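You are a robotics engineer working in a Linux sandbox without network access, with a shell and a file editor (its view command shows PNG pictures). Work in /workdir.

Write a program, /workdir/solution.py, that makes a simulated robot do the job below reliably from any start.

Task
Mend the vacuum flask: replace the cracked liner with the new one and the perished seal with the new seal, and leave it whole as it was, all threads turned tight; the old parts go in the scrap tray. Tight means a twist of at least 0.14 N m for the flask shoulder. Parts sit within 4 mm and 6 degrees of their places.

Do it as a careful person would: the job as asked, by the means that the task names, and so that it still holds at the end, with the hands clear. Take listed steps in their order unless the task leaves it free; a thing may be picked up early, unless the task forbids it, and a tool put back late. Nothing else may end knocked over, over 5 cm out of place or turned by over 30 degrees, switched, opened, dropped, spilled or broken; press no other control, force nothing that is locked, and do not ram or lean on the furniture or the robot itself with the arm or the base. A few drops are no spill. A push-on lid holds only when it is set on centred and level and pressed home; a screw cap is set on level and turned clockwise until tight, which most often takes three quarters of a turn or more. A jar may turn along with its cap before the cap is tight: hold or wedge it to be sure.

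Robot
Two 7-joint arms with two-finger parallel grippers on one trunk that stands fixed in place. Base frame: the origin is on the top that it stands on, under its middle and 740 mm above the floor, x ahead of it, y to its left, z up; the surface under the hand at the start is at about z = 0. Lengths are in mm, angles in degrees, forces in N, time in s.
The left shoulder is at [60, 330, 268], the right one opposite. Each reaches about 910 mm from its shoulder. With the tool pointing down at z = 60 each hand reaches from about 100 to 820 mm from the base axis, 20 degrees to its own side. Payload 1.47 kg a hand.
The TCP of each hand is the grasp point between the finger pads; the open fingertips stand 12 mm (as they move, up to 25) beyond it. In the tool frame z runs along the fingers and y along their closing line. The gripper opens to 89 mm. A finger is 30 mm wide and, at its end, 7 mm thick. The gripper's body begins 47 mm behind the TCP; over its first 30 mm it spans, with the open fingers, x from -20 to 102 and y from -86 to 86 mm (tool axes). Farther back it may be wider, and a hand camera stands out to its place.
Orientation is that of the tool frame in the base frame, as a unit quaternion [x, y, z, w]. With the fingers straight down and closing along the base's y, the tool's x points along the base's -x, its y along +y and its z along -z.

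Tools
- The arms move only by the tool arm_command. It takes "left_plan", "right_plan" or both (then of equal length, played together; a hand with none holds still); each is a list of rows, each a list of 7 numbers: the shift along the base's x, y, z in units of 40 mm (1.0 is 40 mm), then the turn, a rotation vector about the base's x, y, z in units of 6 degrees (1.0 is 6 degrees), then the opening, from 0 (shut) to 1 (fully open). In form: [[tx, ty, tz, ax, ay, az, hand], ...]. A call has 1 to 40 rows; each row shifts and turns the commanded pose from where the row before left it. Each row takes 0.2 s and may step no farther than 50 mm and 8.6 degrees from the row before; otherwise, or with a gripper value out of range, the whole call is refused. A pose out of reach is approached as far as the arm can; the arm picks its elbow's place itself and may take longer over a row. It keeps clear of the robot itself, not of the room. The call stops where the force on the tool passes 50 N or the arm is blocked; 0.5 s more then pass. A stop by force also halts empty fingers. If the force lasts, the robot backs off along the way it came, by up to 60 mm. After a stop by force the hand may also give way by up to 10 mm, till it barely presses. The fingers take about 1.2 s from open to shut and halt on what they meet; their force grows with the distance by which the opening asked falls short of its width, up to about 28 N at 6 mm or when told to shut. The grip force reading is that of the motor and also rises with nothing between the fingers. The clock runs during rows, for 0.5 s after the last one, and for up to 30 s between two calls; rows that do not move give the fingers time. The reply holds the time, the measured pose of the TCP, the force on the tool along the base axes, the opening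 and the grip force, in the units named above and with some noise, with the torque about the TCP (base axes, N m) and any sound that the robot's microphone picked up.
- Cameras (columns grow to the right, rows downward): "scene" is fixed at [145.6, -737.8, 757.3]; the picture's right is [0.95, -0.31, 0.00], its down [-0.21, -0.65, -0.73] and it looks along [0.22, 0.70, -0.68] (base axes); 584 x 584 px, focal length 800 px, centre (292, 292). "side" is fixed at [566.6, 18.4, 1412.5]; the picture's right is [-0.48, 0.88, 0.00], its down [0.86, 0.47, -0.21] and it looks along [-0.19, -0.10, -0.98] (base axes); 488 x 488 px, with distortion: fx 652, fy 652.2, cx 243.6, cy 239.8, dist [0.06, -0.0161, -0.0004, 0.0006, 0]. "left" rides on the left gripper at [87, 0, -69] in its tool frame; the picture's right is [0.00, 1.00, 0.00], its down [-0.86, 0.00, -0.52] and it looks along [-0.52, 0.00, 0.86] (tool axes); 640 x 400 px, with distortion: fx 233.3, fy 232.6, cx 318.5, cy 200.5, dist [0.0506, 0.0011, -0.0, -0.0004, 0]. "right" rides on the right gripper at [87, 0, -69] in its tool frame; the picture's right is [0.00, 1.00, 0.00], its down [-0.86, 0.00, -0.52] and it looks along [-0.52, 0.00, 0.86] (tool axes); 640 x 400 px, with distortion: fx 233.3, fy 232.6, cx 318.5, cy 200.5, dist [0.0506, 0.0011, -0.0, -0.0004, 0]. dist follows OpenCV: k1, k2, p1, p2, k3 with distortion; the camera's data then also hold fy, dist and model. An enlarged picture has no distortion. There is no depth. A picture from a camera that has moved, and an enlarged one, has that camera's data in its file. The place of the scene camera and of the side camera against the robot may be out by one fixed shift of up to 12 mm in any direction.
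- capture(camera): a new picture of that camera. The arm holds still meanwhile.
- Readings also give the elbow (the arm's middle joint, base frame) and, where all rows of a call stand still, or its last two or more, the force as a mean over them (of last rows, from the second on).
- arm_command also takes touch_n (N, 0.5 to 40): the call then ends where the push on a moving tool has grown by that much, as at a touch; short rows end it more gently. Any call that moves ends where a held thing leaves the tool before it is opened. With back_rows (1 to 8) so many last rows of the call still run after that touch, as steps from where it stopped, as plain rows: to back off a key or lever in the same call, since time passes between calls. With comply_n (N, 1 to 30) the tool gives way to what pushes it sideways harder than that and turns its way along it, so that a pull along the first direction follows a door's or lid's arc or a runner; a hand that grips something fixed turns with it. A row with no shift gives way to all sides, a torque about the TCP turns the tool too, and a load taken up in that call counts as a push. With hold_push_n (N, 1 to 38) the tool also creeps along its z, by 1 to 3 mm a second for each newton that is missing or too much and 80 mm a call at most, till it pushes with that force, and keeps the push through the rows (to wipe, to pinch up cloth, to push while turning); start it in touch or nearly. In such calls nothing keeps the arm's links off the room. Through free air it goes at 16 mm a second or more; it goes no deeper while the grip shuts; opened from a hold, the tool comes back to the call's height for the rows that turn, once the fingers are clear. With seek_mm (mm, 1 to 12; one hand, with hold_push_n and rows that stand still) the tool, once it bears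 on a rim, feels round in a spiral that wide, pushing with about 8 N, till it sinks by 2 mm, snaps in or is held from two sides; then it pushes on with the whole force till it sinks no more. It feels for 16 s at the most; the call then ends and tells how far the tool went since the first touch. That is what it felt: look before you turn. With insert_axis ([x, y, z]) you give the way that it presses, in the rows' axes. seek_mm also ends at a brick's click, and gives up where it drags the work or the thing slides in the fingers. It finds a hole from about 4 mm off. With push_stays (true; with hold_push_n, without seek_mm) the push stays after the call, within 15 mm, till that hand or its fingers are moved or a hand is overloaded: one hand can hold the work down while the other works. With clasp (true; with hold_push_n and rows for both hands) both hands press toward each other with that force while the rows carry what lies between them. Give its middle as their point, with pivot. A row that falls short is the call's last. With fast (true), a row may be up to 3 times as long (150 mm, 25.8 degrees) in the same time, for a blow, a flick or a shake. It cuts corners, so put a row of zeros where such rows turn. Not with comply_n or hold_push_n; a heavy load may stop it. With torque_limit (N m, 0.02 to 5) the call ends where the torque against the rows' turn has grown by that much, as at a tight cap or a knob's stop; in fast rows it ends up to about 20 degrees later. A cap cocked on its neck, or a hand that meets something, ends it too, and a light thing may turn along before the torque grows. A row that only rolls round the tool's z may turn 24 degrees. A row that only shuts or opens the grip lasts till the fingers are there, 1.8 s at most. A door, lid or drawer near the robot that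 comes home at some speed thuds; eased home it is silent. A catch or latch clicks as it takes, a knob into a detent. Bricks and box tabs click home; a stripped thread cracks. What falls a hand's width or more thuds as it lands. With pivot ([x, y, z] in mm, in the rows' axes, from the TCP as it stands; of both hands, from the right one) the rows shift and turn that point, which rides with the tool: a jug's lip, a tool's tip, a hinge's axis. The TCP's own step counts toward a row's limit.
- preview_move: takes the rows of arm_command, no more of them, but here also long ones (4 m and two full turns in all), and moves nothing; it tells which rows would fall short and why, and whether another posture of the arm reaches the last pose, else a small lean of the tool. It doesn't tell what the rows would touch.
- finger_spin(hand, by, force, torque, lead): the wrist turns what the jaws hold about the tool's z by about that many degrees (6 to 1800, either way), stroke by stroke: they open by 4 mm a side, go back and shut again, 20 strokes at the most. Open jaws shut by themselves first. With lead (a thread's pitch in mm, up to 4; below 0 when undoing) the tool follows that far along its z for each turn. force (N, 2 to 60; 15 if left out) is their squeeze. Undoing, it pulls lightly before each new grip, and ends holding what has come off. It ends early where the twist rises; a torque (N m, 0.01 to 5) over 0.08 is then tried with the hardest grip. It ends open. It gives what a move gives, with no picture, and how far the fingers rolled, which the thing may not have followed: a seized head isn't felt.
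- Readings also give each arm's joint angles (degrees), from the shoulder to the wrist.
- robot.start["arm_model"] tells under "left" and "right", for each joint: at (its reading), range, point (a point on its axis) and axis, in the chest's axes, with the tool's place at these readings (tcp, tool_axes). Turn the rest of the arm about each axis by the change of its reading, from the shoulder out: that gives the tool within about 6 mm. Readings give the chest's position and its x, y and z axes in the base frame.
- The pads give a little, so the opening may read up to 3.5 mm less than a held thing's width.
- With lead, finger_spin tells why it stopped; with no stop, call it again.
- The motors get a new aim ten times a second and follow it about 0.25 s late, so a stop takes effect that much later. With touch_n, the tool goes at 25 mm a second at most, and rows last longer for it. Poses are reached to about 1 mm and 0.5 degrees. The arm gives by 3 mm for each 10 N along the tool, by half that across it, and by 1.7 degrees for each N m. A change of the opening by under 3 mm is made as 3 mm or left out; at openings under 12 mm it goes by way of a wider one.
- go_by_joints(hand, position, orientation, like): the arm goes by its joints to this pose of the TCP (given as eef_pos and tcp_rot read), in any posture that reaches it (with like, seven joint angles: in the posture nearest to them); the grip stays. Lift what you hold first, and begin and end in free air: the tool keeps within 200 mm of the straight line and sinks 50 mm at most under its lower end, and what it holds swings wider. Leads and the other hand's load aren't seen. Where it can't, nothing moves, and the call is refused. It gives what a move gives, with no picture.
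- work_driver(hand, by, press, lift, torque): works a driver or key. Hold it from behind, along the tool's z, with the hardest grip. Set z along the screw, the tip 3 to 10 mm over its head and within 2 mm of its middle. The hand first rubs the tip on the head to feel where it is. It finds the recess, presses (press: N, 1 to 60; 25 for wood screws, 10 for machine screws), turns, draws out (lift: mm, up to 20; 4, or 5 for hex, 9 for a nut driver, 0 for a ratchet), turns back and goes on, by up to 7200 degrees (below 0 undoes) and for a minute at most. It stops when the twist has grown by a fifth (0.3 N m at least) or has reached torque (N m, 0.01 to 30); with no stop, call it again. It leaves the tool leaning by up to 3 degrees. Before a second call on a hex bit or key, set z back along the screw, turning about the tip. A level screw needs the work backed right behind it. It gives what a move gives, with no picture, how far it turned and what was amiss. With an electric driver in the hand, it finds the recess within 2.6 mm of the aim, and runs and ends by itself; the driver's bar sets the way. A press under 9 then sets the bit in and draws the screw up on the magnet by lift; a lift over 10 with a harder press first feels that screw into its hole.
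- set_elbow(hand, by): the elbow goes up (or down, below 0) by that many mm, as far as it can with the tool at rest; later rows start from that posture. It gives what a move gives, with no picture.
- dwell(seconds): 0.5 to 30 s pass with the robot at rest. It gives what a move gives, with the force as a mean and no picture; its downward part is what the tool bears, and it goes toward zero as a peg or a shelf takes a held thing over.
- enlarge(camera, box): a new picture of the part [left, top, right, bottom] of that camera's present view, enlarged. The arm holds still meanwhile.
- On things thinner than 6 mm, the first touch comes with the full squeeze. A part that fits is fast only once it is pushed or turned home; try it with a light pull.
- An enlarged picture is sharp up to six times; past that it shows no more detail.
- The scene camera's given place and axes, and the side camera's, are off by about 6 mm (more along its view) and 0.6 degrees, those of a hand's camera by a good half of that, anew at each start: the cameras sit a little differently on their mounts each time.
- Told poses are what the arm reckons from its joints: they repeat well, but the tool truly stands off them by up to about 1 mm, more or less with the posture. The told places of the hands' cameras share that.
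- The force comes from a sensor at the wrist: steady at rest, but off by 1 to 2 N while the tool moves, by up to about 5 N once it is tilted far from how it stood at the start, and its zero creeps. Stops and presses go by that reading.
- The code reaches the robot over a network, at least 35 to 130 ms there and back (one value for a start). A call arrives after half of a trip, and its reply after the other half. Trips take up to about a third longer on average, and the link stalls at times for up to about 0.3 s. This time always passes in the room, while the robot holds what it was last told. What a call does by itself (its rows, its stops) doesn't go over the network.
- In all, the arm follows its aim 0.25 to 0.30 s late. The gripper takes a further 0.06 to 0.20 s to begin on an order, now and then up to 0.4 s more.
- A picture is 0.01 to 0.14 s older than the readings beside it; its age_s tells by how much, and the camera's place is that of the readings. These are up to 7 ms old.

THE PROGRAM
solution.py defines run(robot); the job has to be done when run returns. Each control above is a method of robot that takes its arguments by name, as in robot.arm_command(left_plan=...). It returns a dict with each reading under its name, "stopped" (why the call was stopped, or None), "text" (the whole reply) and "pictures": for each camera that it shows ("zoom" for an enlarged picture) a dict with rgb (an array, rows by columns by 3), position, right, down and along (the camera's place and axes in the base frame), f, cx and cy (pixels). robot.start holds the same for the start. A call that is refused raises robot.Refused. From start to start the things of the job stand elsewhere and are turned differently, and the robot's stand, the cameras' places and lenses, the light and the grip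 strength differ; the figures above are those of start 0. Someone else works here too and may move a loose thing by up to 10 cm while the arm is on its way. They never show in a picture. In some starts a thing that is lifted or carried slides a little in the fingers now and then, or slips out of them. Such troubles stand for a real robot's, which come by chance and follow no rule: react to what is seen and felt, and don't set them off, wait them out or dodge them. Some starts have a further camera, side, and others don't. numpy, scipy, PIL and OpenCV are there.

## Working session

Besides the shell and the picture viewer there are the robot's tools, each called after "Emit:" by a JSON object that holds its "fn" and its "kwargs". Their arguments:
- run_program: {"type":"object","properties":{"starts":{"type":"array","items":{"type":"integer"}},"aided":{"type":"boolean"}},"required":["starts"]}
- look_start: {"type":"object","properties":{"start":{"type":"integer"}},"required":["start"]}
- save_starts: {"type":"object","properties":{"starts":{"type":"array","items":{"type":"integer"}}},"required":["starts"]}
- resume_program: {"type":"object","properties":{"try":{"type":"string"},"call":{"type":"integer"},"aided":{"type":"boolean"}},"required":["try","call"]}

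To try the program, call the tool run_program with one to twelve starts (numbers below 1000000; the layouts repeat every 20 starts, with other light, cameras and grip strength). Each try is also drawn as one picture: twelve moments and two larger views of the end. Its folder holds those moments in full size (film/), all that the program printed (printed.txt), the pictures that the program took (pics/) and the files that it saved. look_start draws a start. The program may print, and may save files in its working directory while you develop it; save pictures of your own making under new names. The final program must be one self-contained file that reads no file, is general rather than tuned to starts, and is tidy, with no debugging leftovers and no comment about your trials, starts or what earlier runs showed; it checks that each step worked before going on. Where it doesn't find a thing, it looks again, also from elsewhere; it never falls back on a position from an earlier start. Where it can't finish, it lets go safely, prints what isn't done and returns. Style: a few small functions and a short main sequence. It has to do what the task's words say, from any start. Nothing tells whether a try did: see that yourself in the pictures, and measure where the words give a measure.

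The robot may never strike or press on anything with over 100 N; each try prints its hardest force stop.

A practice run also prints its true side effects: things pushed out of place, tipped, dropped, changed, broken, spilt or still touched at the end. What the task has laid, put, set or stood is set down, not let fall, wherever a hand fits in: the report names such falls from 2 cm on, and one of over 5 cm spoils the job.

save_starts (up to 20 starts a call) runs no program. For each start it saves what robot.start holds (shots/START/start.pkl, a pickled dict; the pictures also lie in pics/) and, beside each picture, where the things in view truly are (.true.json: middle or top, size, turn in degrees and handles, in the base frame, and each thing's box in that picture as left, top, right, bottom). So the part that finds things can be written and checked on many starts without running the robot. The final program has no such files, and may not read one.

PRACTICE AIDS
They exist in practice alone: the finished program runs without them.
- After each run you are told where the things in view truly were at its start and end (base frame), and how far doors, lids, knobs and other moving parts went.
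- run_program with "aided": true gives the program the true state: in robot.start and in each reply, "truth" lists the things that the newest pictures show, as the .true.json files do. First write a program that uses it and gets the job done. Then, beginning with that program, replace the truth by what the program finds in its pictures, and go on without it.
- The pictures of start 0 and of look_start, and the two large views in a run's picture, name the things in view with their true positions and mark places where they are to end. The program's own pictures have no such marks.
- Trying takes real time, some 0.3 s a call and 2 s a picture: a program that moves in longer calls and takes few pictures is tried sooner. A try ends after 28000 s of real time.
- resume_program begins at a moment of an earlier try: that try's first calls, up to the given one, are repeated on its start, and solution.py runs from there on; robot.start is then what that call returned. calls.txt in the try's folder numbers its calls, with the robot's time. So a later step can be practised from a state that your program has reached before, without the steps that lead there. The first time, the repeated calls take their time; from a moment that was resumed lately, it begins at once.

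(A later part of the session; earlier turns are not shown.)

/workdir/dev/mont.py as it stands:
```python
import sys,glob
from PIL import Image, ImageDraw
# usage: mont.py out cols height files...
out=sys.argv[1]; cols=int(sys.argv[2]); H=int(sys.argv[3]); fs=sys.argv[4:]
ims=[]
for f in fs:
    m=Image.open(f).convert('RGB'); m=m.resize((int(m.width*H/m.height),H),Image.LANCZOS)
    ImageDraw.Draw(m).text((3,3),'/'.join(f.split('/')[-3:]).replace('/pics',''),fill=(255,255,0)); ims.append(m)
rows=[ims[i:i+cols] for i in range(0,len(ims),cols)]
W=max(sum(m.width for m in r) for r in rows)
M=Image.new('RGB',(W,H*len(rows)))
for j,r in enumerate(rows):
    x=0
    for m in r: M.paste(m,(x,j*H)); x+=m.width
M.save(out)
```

View /workdir/runs/110_start207/film.png

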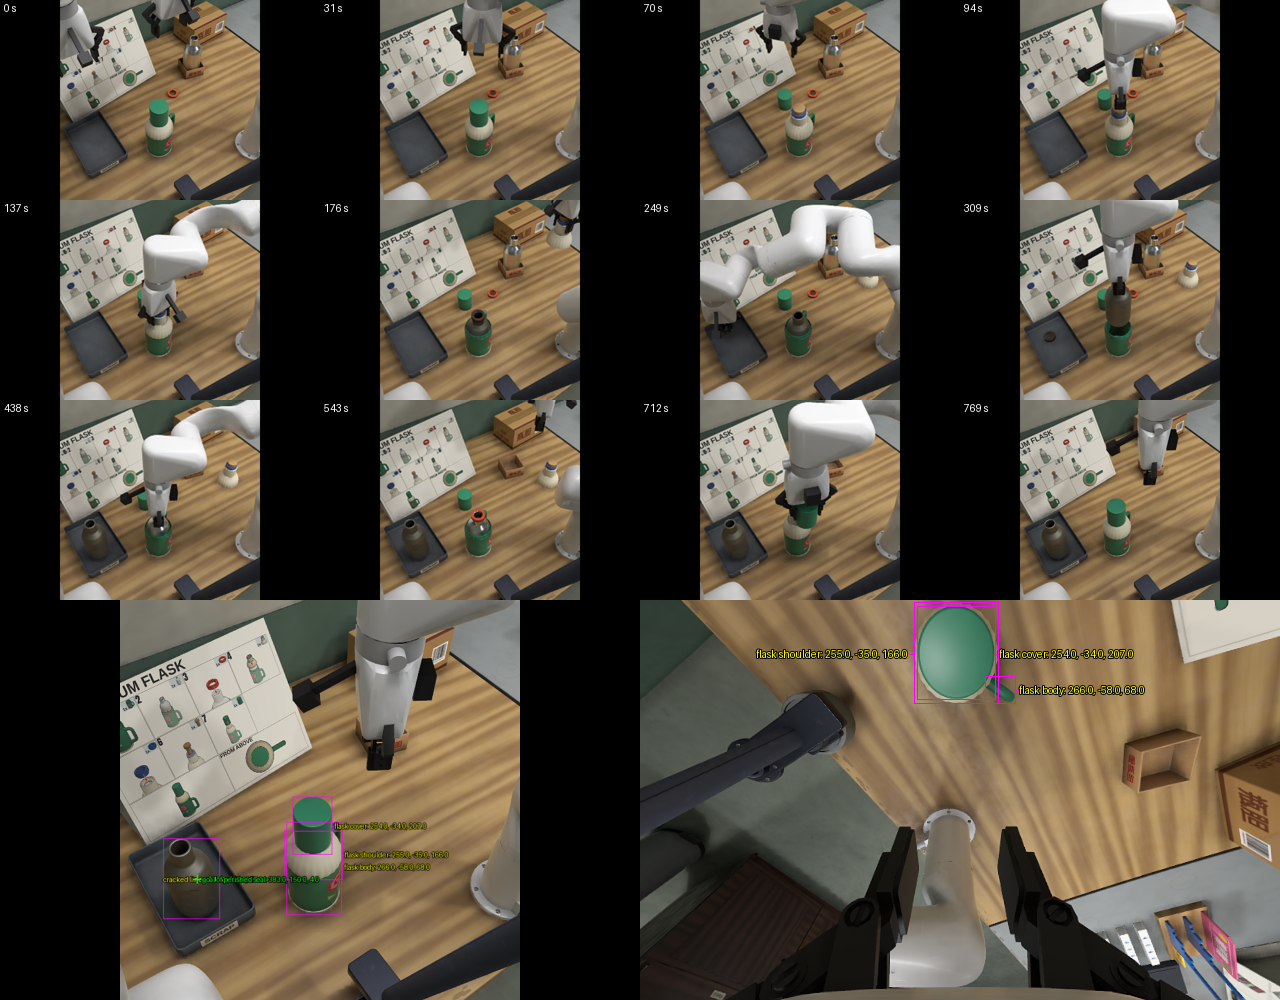

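```bash
cd /workdir; cmp solution.py dev/final_v7.py && echo same
```

```text
same
```

```bash
cd /workdir; for r in 103_start13 103_start7; do grep -m1 "T cork" runs/$r/log.txt; grep -m1 "T pouring" runs/$r/log.txt;  grep "T cork" runs/$r/log.txt | tail -1; grep "T pouring" runs/$r/log.txt | tail -1; done
```

```text
      T cork stopper [268.0, -32.0, 207.0] yaw -109.0 tilt 0 [178.0, 236.0]
      T pouring ring [268.0, -32.0, 211.0] yaw -109.0 tilt 0 [201.0, 221.0]
      T cork stopper [274.0, -23.0, 207.0] yaw -14.0 tilt 0 [178.0, 236.0]
      T pouring ring [274.0, -22.0, 211.0] yaw -19.0 tilt 0 [201.0, 221.0]
      T cork stopper [249.0, -40.0, 207.0] yaw -69.0 tilt 0 [178.0, 236.0]
      T pouring ring [249.0, -40.0, 211.0] yaw -69.0 tilt 0 [201.0, 221.0]
      T cork stopper [245.0, -33.0, 207.0] yaw -116.0 tilt 0 [178.0, 236.0]
      T pouring ring [246.0, -33.0, 211.0] yaw -123.0 tilt 0 [201.0, 221.0]
```

Emit:
{"fn": "run_program", "kwargs": {"starts": [210,211,212,213,214,215,216,217,218,219,220,221]}}

```text
start 210: the program ran to its end; ended at 780 s after 393 calls; force stops 0; side effects: none; picture: runs/111_start210/film.png
truly, at the start (base frame, mm): flask body middle [315.0, 77.0, 68.0], turned -48.0 degrees; new liner middle [474.0, -163.0, 96.0], turned -120.0 degrees; new seal middle [476.0, 109.0, 6.0], turned -42.0 degrees; flask cover middle [298.0, 96.0, 207.0], turned -48.0 degrees; flask shoulder middle [298.0, 96.0, 166.0], turned -48.0 degrees; scrap tray top [383.0, 350.0, 4.0], turned 90.0 degrees; scrap tray middle [383.0, 350.0, 18.0], turned -90.0 degrees; flask leaflet middle [635.0, 298.0, 133.0], turned -85.0 degrees
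truly, at the end (base frame, mm): flask body middle [319.0, 91.0, 68.0], turned -35.0 degrees; new liner middle [299.0, 106.0, 103.0], turned 15.0 degrees; new seal middle [298.0, 106.0, 192.0], turned -49.0 degrees; flask cover middle [298.0, 105.0, 207.0], turned 51.0 degrees; flask shoulder middle [298.0, 106.0, 166.0], turned 7.0 degrees; cracked liner middle [341.0, 357.0, 97.0], turned -32.0 degrees; perished seal middle [425.0, 355.0, 10.0], turned -39.0 degrees; scrap tray top [383.0, 350.0, 4.0], turned 90.0 degrees

start 211: the program ran to its end; ended at 786 s after 388 calls; force stops 0; side effects: none; picture: runs/111_start211/film.png
truly, at the start (base frame, mm): flask body middle [385.0, -224.0, 68.0], turned -94.0 degrees; new liner middle [519.0, -374.0, 96.0], turned -52.0 degrees; new seal middle [393.0, -413.0, 6.0], turned -67.0 degrees; flask cover middle [387.0, -198.0, 207.0], turned -94.0 degrees; flask shoulder middle [387.0, -198.0, 166.0], turned -94.0 degrees; scrap tray top [383.0, 150.0, 4.0], turned 90.0 degrees
truly, at the end (base frame, mm): flask body middle [397.0, -224.0, 68.0], turned -85.0 degrees; new liner middle [396.0, -199.0, 103.0], turned 133.0 degrees; new seal middle [395.0, -199.0, 192.0], turned -13.0 degrees; flask cover middle [394.0, -199.0, 207.0], turned 89.0 degrees; flask shoulder middle [395.0, -199.0, 166.0], turned 68.0 degrees; cracked liner middle [345.0, 155.0, 97.0], turned -85.0 degrees; scrap tray top [383.0, 150.0, 4.0], turned 90.0 degrees; liner carton middle [519.0, -374.0, 25.0], turned -52.0 degrees

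start 212: the program ran to its end; ended at 774 s after 416 calls; force stops 0; side effects: none; picture: runs/111_start212/film.png
truly, at the start (base frame, mm): flask body middle [349.0, -80.0, 68.0], turned -110.0 degrees; new liner middle [530.0, -273.0, 96.0], turned -89.0 degrees; new seal middle [374.0, -228.0, 6.0], turned 31.0 degrees; flask cover middle [357.0, -56.0, 207.0], turned -110.0 degrees; flask shoulder middle [357.0, -56.0, 166.0], turned -110.0 degrees; scrap tray top [383.0, 250.0, 4.0], turned 90.0 degrees; scrap tray middle [383.0, 250.0, 18.0], turned -90.0 degrees; liner carton middle [530.0, -273.0, 25.0], turned -89.0 degrees
truly, at the end (base frame, mm): flask body middle [360.0, -76.0, 68.0], turned -104.0 degrees; new liner middle [367.0, -52.0, 103.0], turned -173.0 degrees; new seal middle [367.0, -52.0, 192.0], turned 30.0 degrees; pouring ring middle [366.0, -52.0, 211.0], turned 34.0 degrees; cork stopper middle [366.0, -52.0, 207.0], turned 34.0 degrees; flask cover middle [367.0, -52.0, 207.0], turned 81.0 degrees; flask shoulder middle [366.0, -52.0, 166.0], turned 34.0 degrees; cracked liner middle [346.0, 255.0, 97.0], turned -90.0 degrees; perished seal middle [436.0, 250.0, 10.0], turned -174.0 degrees; scrap tray top [383.0, 250.0, 4.0], turned 90.0 degrees

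start 213: the program ran to its end; ended at 1347 s after 729 calls; force stops 0; side effects: none; picture: runs/111_start213/film.png
truly, at the start (base frame, mm): flask body middle [260.0, -56.0, 68.0], turned -109.0 degrees; new liner middle [516.0, -141.0, 96.0], turned -79.0 degrees; new seal middle [334.0, 80.0, 6.0], turned -58.0 degrees; flask cover middle [268.0, -32.0, 207.0], turned -109.0 degrees; flask shoulder middle [268.0, -32.0, 166.0], turned -109.0 degrees; scrap tray top [383.0, 300.0, 4.0], turned 90.0 degrees; liner carton middle [516.0, -141.0, 25.0], turned -79.0 degrees; scrap tray middle [383.0, 300.0, 18.0], turned -90.0 degrees
truly, at the end (base frame, mm): flask body middle [269.0, -55.0, 68.0], turned -100.0 degrees; new liner middle [273.0, -30.0, 103.0], turned 44.0 degrees; new seal middle [273.0, -30.0, 192.0], turned -167.0 degrees; pouring ring middle [273.0, -30.0, 211.0], turned 7.0 degrees; cork stopper middle [272.0, -30.0, 207.0], turned 15.0 degrees; flask cover middle [273.0, -30.0, 207.0], turned 77.0 degrees; flask shoulder middle [273.0, -30.0, 166.0], turned 7.0 degrees; cracked liner middle [344.0, 305.0, 97.0], turned -94.0 degrees; perished seal middle [435.0, 305.0, 10.0], turned -97.0 degrees; scrap tray top [383.0, 300.0, 4.0], turned 90.0 degrees
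Setback: the right hand was held up on its way (stopped in row 10 (right hand): the held thing left the tool; the commanded pose is now the measured one).
Setback: the new seal is not in the hand.
Setback: the fingers met something at the new seal.

start 214: the program ran to its end; ended at 845 s after 448 calls; force stops 0; side effects: none; picture: runs/111_start214/film.png
truly, at the start (base frame, mm): flask body middle [395.0, -136.0, 68.0], turned -39.0 degrees; new liner middle [391.0, -330.0, 96.0], turned -80.0 degrees; new seal middle [233.0, -150.0, 6.0], turned -101.0 degrees; flask cover middle [375.0, -120.0, 207.0], turned -39.0 degrees; flask shoulder middle [375.0, -120.0, 166.0], turned -39.0 degrees; scrap tray top [333.0, 200.0, 4.0], turned 90.0 degrees; flask leaflet middle [560.0, 206.0, 133.0], turned -90.0 degrees; scrap tray middle [333.0, 200.0, 18.0], turned -90.0 degrees; liner carton middle [391.0, -330.0, 25.0], turned -80.0 degrees
truly, at the end (base frame, mm): flask body middle [405.0, -126.0, 68.0], turned -28.0 degrees; new liner middle [382.0, -114.0, 103.0], turned -159.0 degrees; new seal middle [382.0, -114.0, 192.0], turned -83.0 degrees; pouring ring middle [383.0, -114.0, 211.0], turned 100.0 degrees; cork stopper middle [382.0, -115.0, 207.0], turned 99.0 degrees; flask cover middle [382.0, -113.0, 207.0], turned 124.0 degrees; flask shoulder middle [383.0, -113.0, 166.0], turned 100.0 degrees; cracked liner middle [291.0, 203.0, 97.0], turned -20.0 degrees; perished seal middle [379.0, 201.0, 10.0], turned -109.0 degrees; scrap tray top [333.0, 200.0, 4.0], turned 90.0 degrees; liner carton middle [391.0, -330.0, 25.0], turned -80.0 degrees

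start 215: the program ran to its end; ended at 797 s after 416 calls; force stops 0; side effects: none; picture: runs/111_start215/film.png
truly, at the start (base frame, mm): flask body middle [273.0, -32.0, 68.0], turned -65.0 degrees; new liner middle [420.0, -300.0, 96.0], turned -127.0 degrees; new seal middle [315.0, -181.0, 6.0], turned -11.0 degrees; flask cover middle [262.0, -9.0, 207.0], turned -65.0 degrees; flask shoulder middle [262.0, -9.0, 166.0], turned -65.0 degrees; scrap tray top [383.0, 250.0, 4.0], turned 90.0 degrees
truly, at the end (base frame, mm): flask body middle [278.0, -16.0, 68.0], turned -43.0 degrees; new liner middle [258.0, 1.0, 103.0], turned 21.0 degrees; new seal middle [258.0, 1.0, 192.0], turned -8.0 degrees; pouring ring middle [259.0, 1.0, 211.0], turned 70.0 degrees; cork stopper middle [258.0, 1.0, 207.0], turned 81.0 degrees; flask cover middle [259.0, 1.0, 207.0], turned 39.0 degrees; flask shoulder middle [259.0, 1.0, 166.0], turned 70.0 degrees; cracked liner middle [342.0, 251.0, 97.0], turned -42.0 degrees; perished seal middle [431.0, 246.0, 10.0], turned -38.0 degrees; scrap tray top [383.0, 250.0, 4.0], turned 90.0 degrees

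start 216: the program ran to its end; ended at 957 s after 506 calls; force stops 0; side effects: none; picture: runs/111_start216/film.png
truly, at the start (base frame, mm): flask body middle [303.0, -57.0, 68.0], turned -105.0 degrees; new liner middle [546.0, -155.0, 96.0], turned -89.0 degrees; new seal middle [408.0, -263.0, 6.0], turned -164.0 degrees; flask cover middle [309.0, -33.0, 207.0], turned -105.0 degrees; flask shoulder middle [309.0, -33.0, 166.0], turned -105.0 degrees; scrap tray top [383.0, 250.0, 4.0], turned 90.0 degrees; scrap tray middle [383.0, 250.0, 18.0], turned -90.0 degrees; flask leaflet middle [662.0, 171.0, 133.0], turned -90.0 degrees
truly, at the end (base frame, mm): flask body middle [317.0, -49.0, 68.0], turned -88.0 degrees; new liner middle [317.0, -25.0, 103.0], turned -166.0 degrees; new seal middle [316.0, -24.0, 192.0], turned -97.0 degrees; pouring ring middle [316.0, -23.0, 211.0], turned -49.0 degrees; flask cover middle [316.0, -23.0, 207.0], turned -144.0 degrees; flask shoulder middle [316.0, -24.0, 166.0], turned -49.0 degrees; cracked liner middle [346.0, 254.0, 97.0], turned -82.0 degrees; perished seal middle [434.0, 250.0, 10.0], turned -81.0 degrees; scrap tray top [383.0, 250.0, 4.0], turned 90.0 degrees
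Setback: the new seal does not sit level.

start 217: the program ran to its end; ended at 780 s after 419 calls; force stops 0; side effects: none; picture: runs/111_start217/film.png
truly, at the start (base frame, mm): flask body middle [274.0, 14.0, 68.0], turned -154.0 degrees; new liner middle [439.0, -234.0, 96.0], turned -73.0 degrees; new seal middle [230.0, -160.0, 6.0], turned 77.0 degrees; flask cover middle [297.0, 25.0, 207.0], turned -154.0 degrees; flask shoulder middle [297.0, 25.0, 166.0], turned -154.0 degrees; scrap tray top [333.0, 250.0, 4.0], turned 90.0 degrees; flask leaflet middle [574.0, 108.0, 133.0], turned -92.0 degrees; liner carton middle [439.0, -234.0, 25.0], turned -73.0 degrees
truly, at the end (base frame, mm): flask body middle [276.0, 18.0, 68.0], turned -145.0 degrees; new liner middle [297.0, 33.0, 103.0], turned 71.0 degrees; new seal middle [297.0, 33.0, 192.0], turned -170.0 degrees; flask cover middle [297.0, 33.0, 207.0], turned 156.0 degrees; flask shoulder middle [297.0, 32.0, 166.0], turned 1.0 degrees; cracked liner middle [296.0, 255.0, 97.0], turned -140.0 degrees; perished seal middle [386.0, 254.0, 10.0], turned -149.0 degrees; scrap tray top [333.0, 250.0, 4.0], turned 90.0 degrees

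start 218: the program ran to its end; ended at 792 s after 403 calls; force stops 0; side effects: none; picture: runs/111_start218/film.png
truly, at the start (base frame, mm): flask body middle [360.0, -105.0, 68.0], turned -89.0 degrees; new liner middle [510.0, -203.0, 96.0], turned -65.0 degrees; new seal middle [415.0, -320.0, 6.0], turned -124.0 degrees; flask cover middle [359.0, -79.0, 207.0], turned -89.0 degrees; flask shoulder middle [359.0, -79.0, 166.0], turned -89.0 degrees; scrap tray top [383.0, 250.0, 4.0], turned 90.0 degrees
truly, at the end (base frame, mm): flask body middle [374.0, -102.0, 68.0], turned -81.0 degrees; new liner middle [371.0, -77.0, 103.0], turned -149.0 degrees; new seal middle [371.0, -77.0, 192.0], turned -120.0 degrees; flask cover middle [371.0, -77.0, 207.0], turned 108.0 degrees; flask shoulder middle [371.0, -77.0, 166.0], turned -2.0 degrees; cracked liner middle [346.0, 253.0, 97.0], turned -77.0 degrees; perished seal middle [436.0, 255.0, 10.0], turned -76.0 degrees; scrap tray top [383.0, 250.0, 4.0], turned 90.0 degrees; liner carton middle [510.0, -203.0, 25.0], turned -65.0 degrees

start 219: the program ran to its end; ended at 928 s after 503 calls; force stops 0; side effects: none; picture: runs/111_start219/film.png
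truly, at the start (base frame, mm): flask body middle [374.0, -107.0, 68.0], turned -85.0 degrees; new liner middle [275.0, -258.0, 96.0], turned -90.0 degrees; new seal middle [256.0, 4.0, 6.0], turned -4.0 degrees; flask cover middle [372.0, -82.0, 207.0], turned -85.0 degrees; flask shoulder middle [372.0, -82.0, 166.0], turned -85.0 degrees; scrap tray top [283.0, 250.0, 4.0], turned 90.0 degrees; liner carton middle [275.0, -258.0, 25.0], turned -90.0 degrees; flask leaflet middle [530.0, 234.0, 133.0], turned -92.0 degrees
truly, at the end (base frame, mm): flask body middle [387.0, -96.0, 68.0], turned -73.0 degrees; new liner middle [378.0, -71.0, 103.0], turned -178.0 degrees; new seal middle [379.0, -72.0, 192.0], turned 7.0 degrees; flask cover middle [379.0, -71.0, 207.0], turned 16.0 degrees; flask shoulder middle [379.0, -71.0, 166.0], turned 120.0 degrees; cracked liner middle [247.0, 254.0, 97.0], turned -64.0 degrees; perished seal middle [338.0, 260.0, 10.0], turned -53.0 degrees; scrap tray top [283.0, 250.0, 4.0], turned 90.0 degrees; liner carton middle [275.0, -258.0, 25.0], turned -90.0 degrees
Setback: the right hand was held up on its way (stopped in row 6 (right hand): the held thing left the tool; the commanded pose is now the measured one).
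Setback: the right hand was held up on its way (stopped in row 5 (right hand): the held thing left the tool; the commanded pose is now the measured one).

start 220: the program ran to its end; ended at 829 s after 399 calls; force stops 0; side effects: none; picture: runs/111_start220/film.png
truly, at the start (base frame, mm): flask body middle [357.0, -154.0, 68.0], turned -68.0 degrees; new liner middle [419.0, -347.0, 96.0], turned -122.0 degrees; new seal middle [169.0, -246.0, 6.0], turned 30.0 degrees; flask cover middle [348.0, -131.0, 207.0], turned -68.0 degrees; flask shoulder middle [348.0, -131.0, 166.0], turned -68.0 degrees; scrap tray top [383.0, 150.0, 4.0], turned 90.0 degrees; flask leaflet middle [637.0, 69.0, 133.0], turned -84.0 degrees; scrap tray middle [383.0, 150.0, 18.0], turned -90.0 degrees
truly, at the end (base frame, mm): flask body middle [370.0, -152.0, 68.0], turned -51.0 degrees; new liner middle [354.0, -133.0, 103.0], turned 168.0 degrees; new seal middle [354.0, -132.0, 192.0], turned 109.0 degrees; flask cover middle [354.0, -132.0, 207.0], turned 122.0 degrees; flask shoulder middle [354.0, -132.0, 166.0], turned 64.0 degrees; cracked liner middle [345.0, 156.0, 97.0], turned -52.0 degrees; perished seal middle [436.0, 154.0, 10.0], turned 74.0 degrees; scrap tray top [383.0, 150.0, 4.0], turned 90.0 degrees; liner carton middle [419.0, -347.0, 25.0], turned -122.0 degrees

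start 221: the program ran to its end; ended at 865 s after 456 calls; force stops 0; side effects: none; picture: runs/111_start221/film.png
truly, at the start (base frame, mm): flask body middle [233.0, -90.0, 68.0], turned -86.0 degrees; new liner middle [427.0, -298.0, 96.0], turned -123.0 degrees; new seal middle [451.0, -11.0, 6.0], turned 118.0 degrees; flask cover middle [231.0, -64.0, 207.0], turned -86.0 degrees; flask shoulder middle [231.0, -64.0, 166.0], turned -86.0 degrees; scrap tray top [383.0, 250.0, 4.0], turned 90.0 degrees; scrap tray middle [383.0, 250.0, 18.0], turned -90.0 degrees; flask leaflet middle [642.0, 250.0, 133.0], turned -98.0 degrees
truly, at the end (base frame, mm): flask body middle [236.0, -86.0, 68.0], turned -83.0 degrees; new liner middle [232.0, -61.0, 103.0], turned 25.0 degrees; new seal middle [232.0, -61.0, 192.0], turned 91.0 degrees; pouring ring middle [233.0, -60.0, 211.0], turned -20.0 degrees; cork stopper middle [232.0, -61.0, 207.0], turned -12.0 degrees; flask cover middle [233.0, -61.0, 207.0], turned 54.0 degrees; flask shoulder middle [233.0, -61.0, 166.0], turned -19.0 degrees; cracked liner middle [343.0, 255.0, 97.0], turned -73.0 degrees; perished seal middle [435.0, 256.0, 10.0], turned -71.0 degrees; scrap tray top [383.0, 250.0, 4.0], turned 90.0 degrees
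Setback: the left hand was held up on its way (stopped in row 5 (left hand): the held thing left the tool; the commanded pose is now the measured one).
```

```bash
cd /workdir; ls runs/111_start211/film runs/111_start219 | head -30; python3 - <<'E'
from PIL import Image
ims=[Image.open(f'/workdir/runs/111_start{s}/film.png').crop((0,0,1280,600)) for s in (211,213)]
o=Image.new('RGB',(1280,1200)); [o.paste(i,(0,600*k)) for k,i in enumerate(ims)]; o.save('/workdir/dev/m_a.png')
ims=[Image.open(f'/workdir/runs/111_start{s}/film.png').crop((0,0,1280,600)) for s in (219,221)]
o=Image.new('RGB',(1280,1200)); [o.paste(i,(0,600*k)) for k,i in enumerate(ims)]; o.save('/workdir/dev/m_b.png')
E
```

```text
runs/111_start211/film:
00_0s.png
01_31s.png
02_67s.png
03_95s.png
04_128s.png
05_190s.png
06_238s.png
07_335s.png
08_415s.png
09_519s.png
10_712s.png
11_786s.png

runs/111_start219:
calls.txt
film
film.png
pics
printed.txt
solution.py
```

View /workdir/dev/m_a.png

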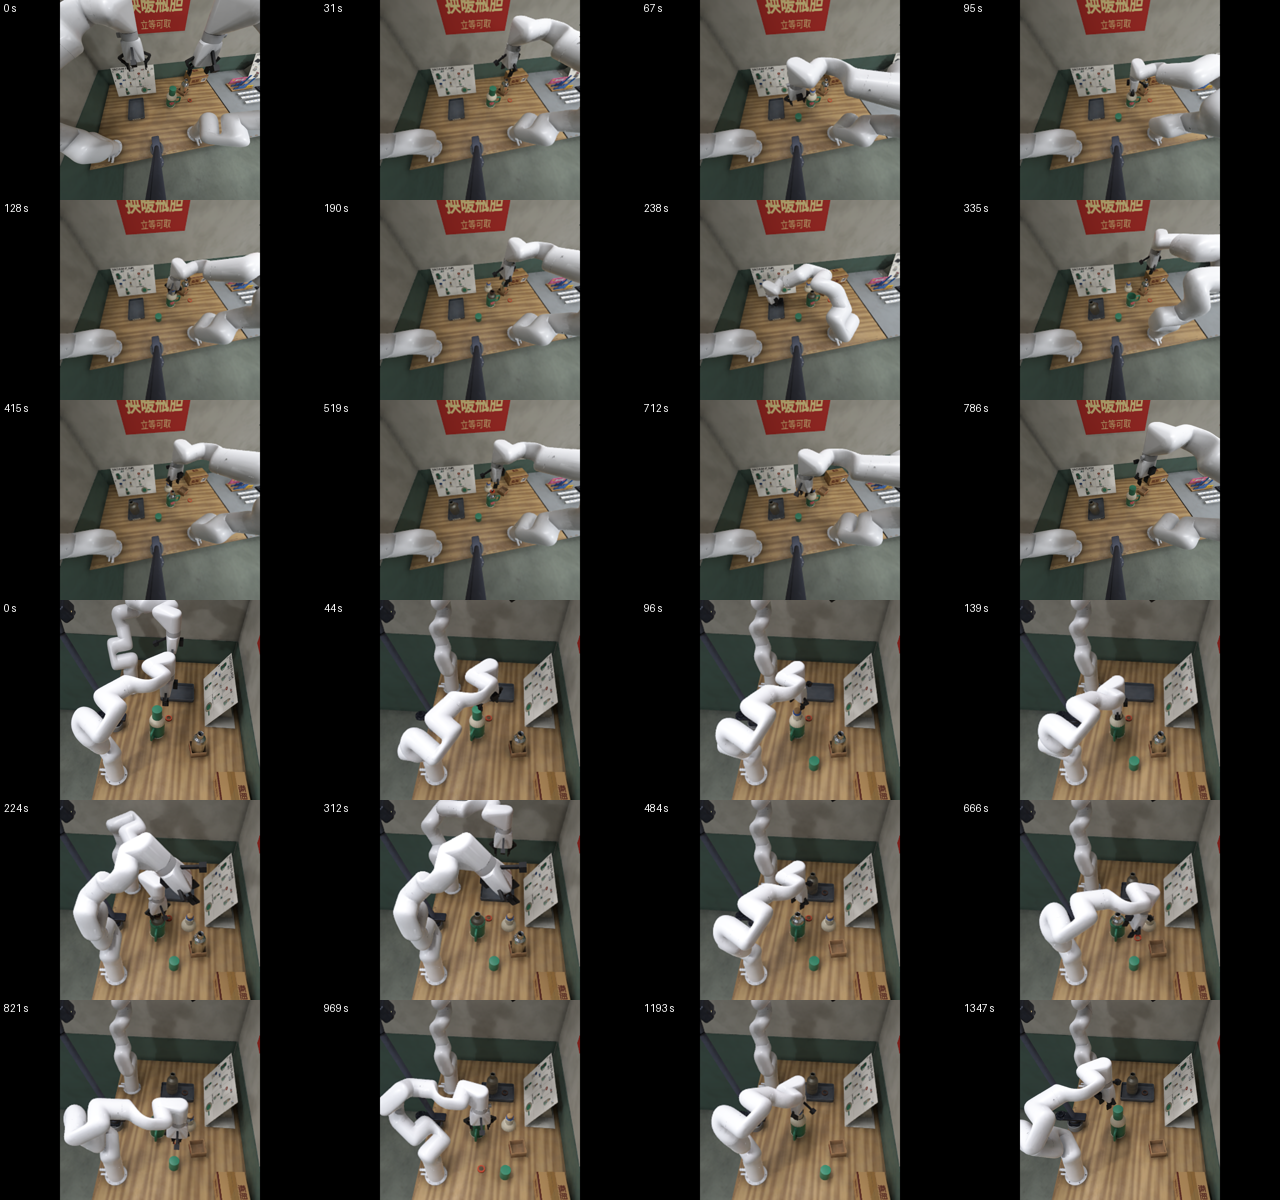

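View /workdir/dev/m_b.png

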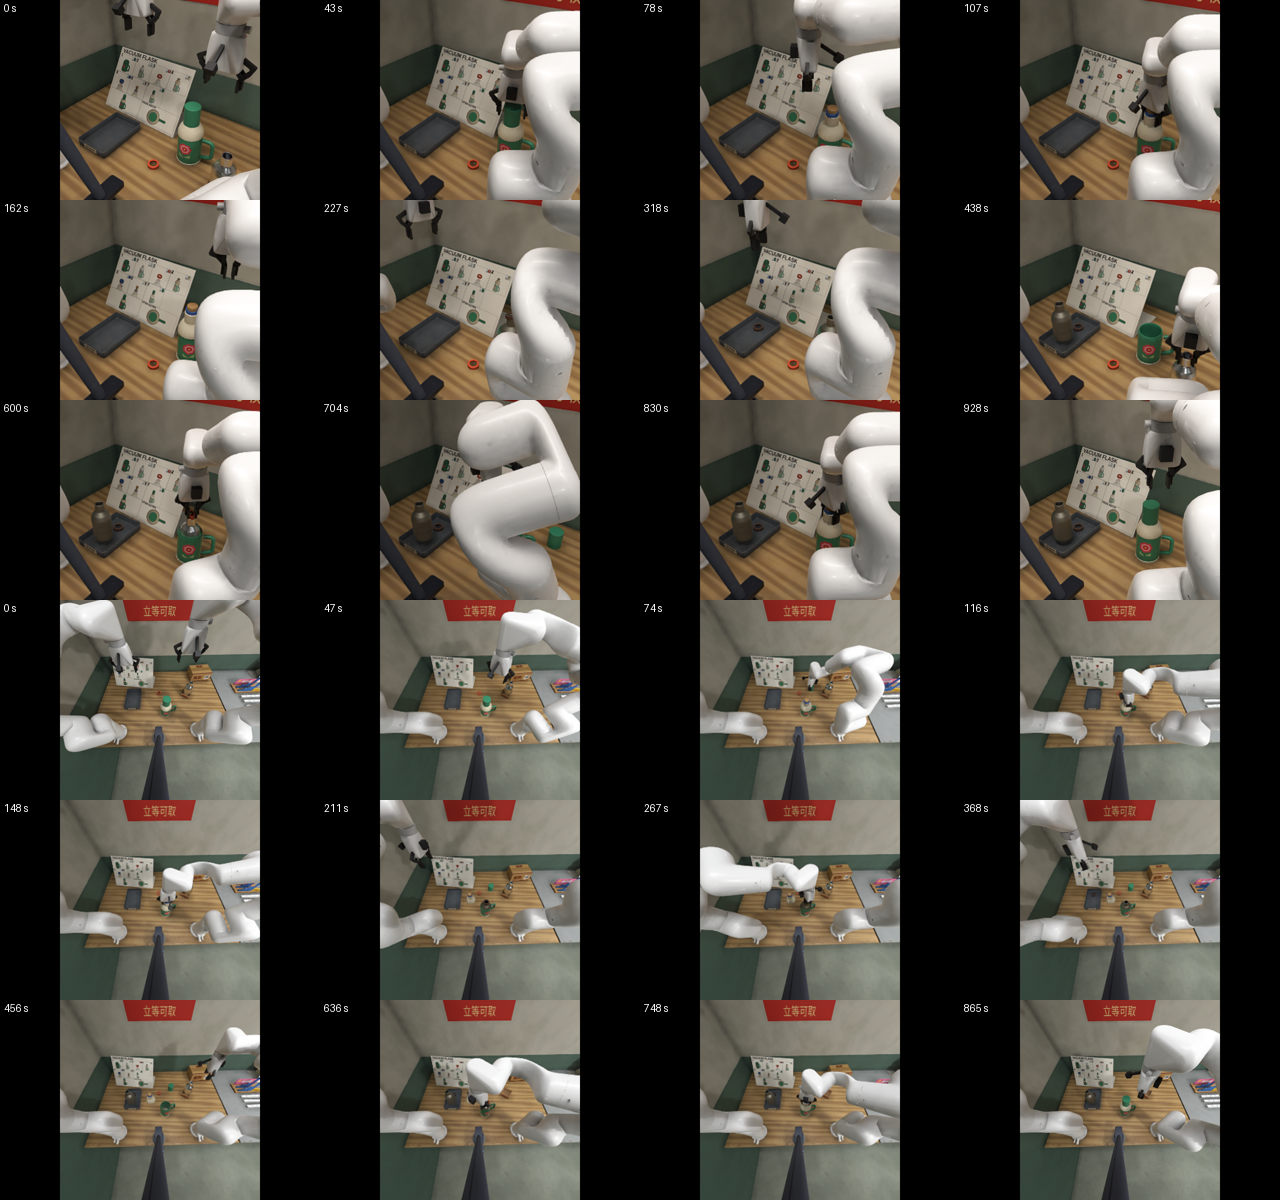

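```bash
cd /workdir; ls runs/111_start211/pics | grep right.png | tr '\n' ' '; f=$(ls runs/111_start211/pics/*_right.png | sed -n '17,18p;$p'); python dev/mont.py dev/m_c.png 3 270 $f; echo $f
```

```text
000_right.png 005_right.png 008_right.png 010_right.png 013_right.png 100_right.png 104_right.png 141_right.png 144_right.png 148_right.png 153_right.png 175_right.png 177_right.png 190_right.png 247_right.png 255_right.png 334_right.png 402_right.png runs/111_start211/pics/334_right.png runs/111_start211/pics/402_right.png runs/111_start211/pics/402_right.png
```

View /workdir/dev/m_c.png

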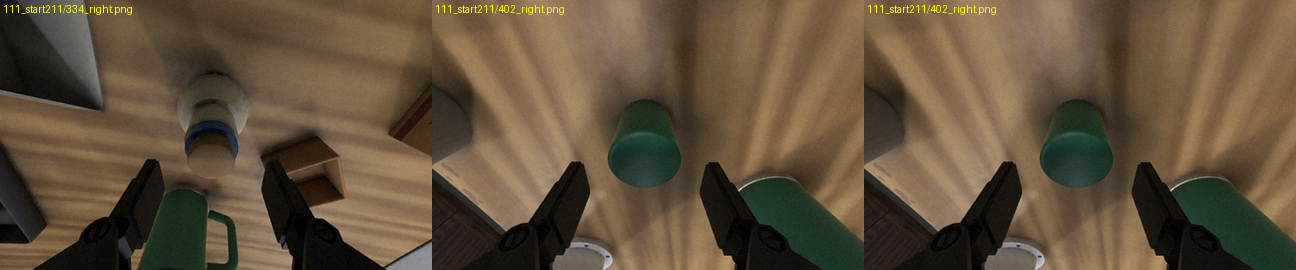

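```bash
cd /workdir; python dev/mont.py dev/m_c.png 2 380 runs/111_start211/pics/175_right.png runs/111_start211/pics/177_right.png
```

```text
(no output)
```

View /workdir/dev/m_c.png

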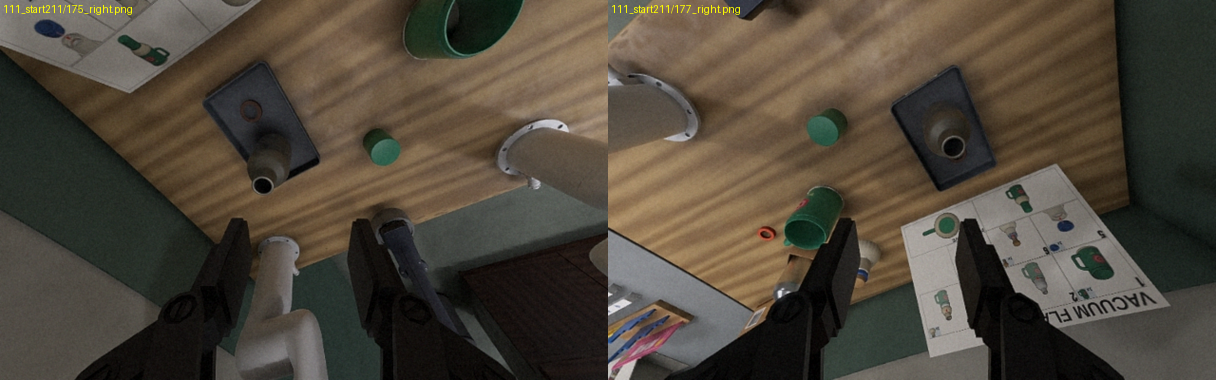

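```bash
cd /workdir; cmp solution.py runs/111_start221/solution.py && cmp solution.py runs/110_start197/solution.py && echo identical; grep -n "open(\|pickle\|truth\|json" solution.py; cat runs/11[01]_*/printed.txt | sed 's/ (stopped.*left the tool.*/ (slip)/' | sort | uniq -c
```

```text
identical
      1 Setback: the fingers met something at the new seal.
      1 Setback: the flask cover has been moved.
      1 Setback: the left hand was held up on its way (slip)
      2 Setback: the new seal does not sit level.
      2 Setback: the new seal is not in the hand.
      3 Setback: the right hand was held up on its way (slip)
```

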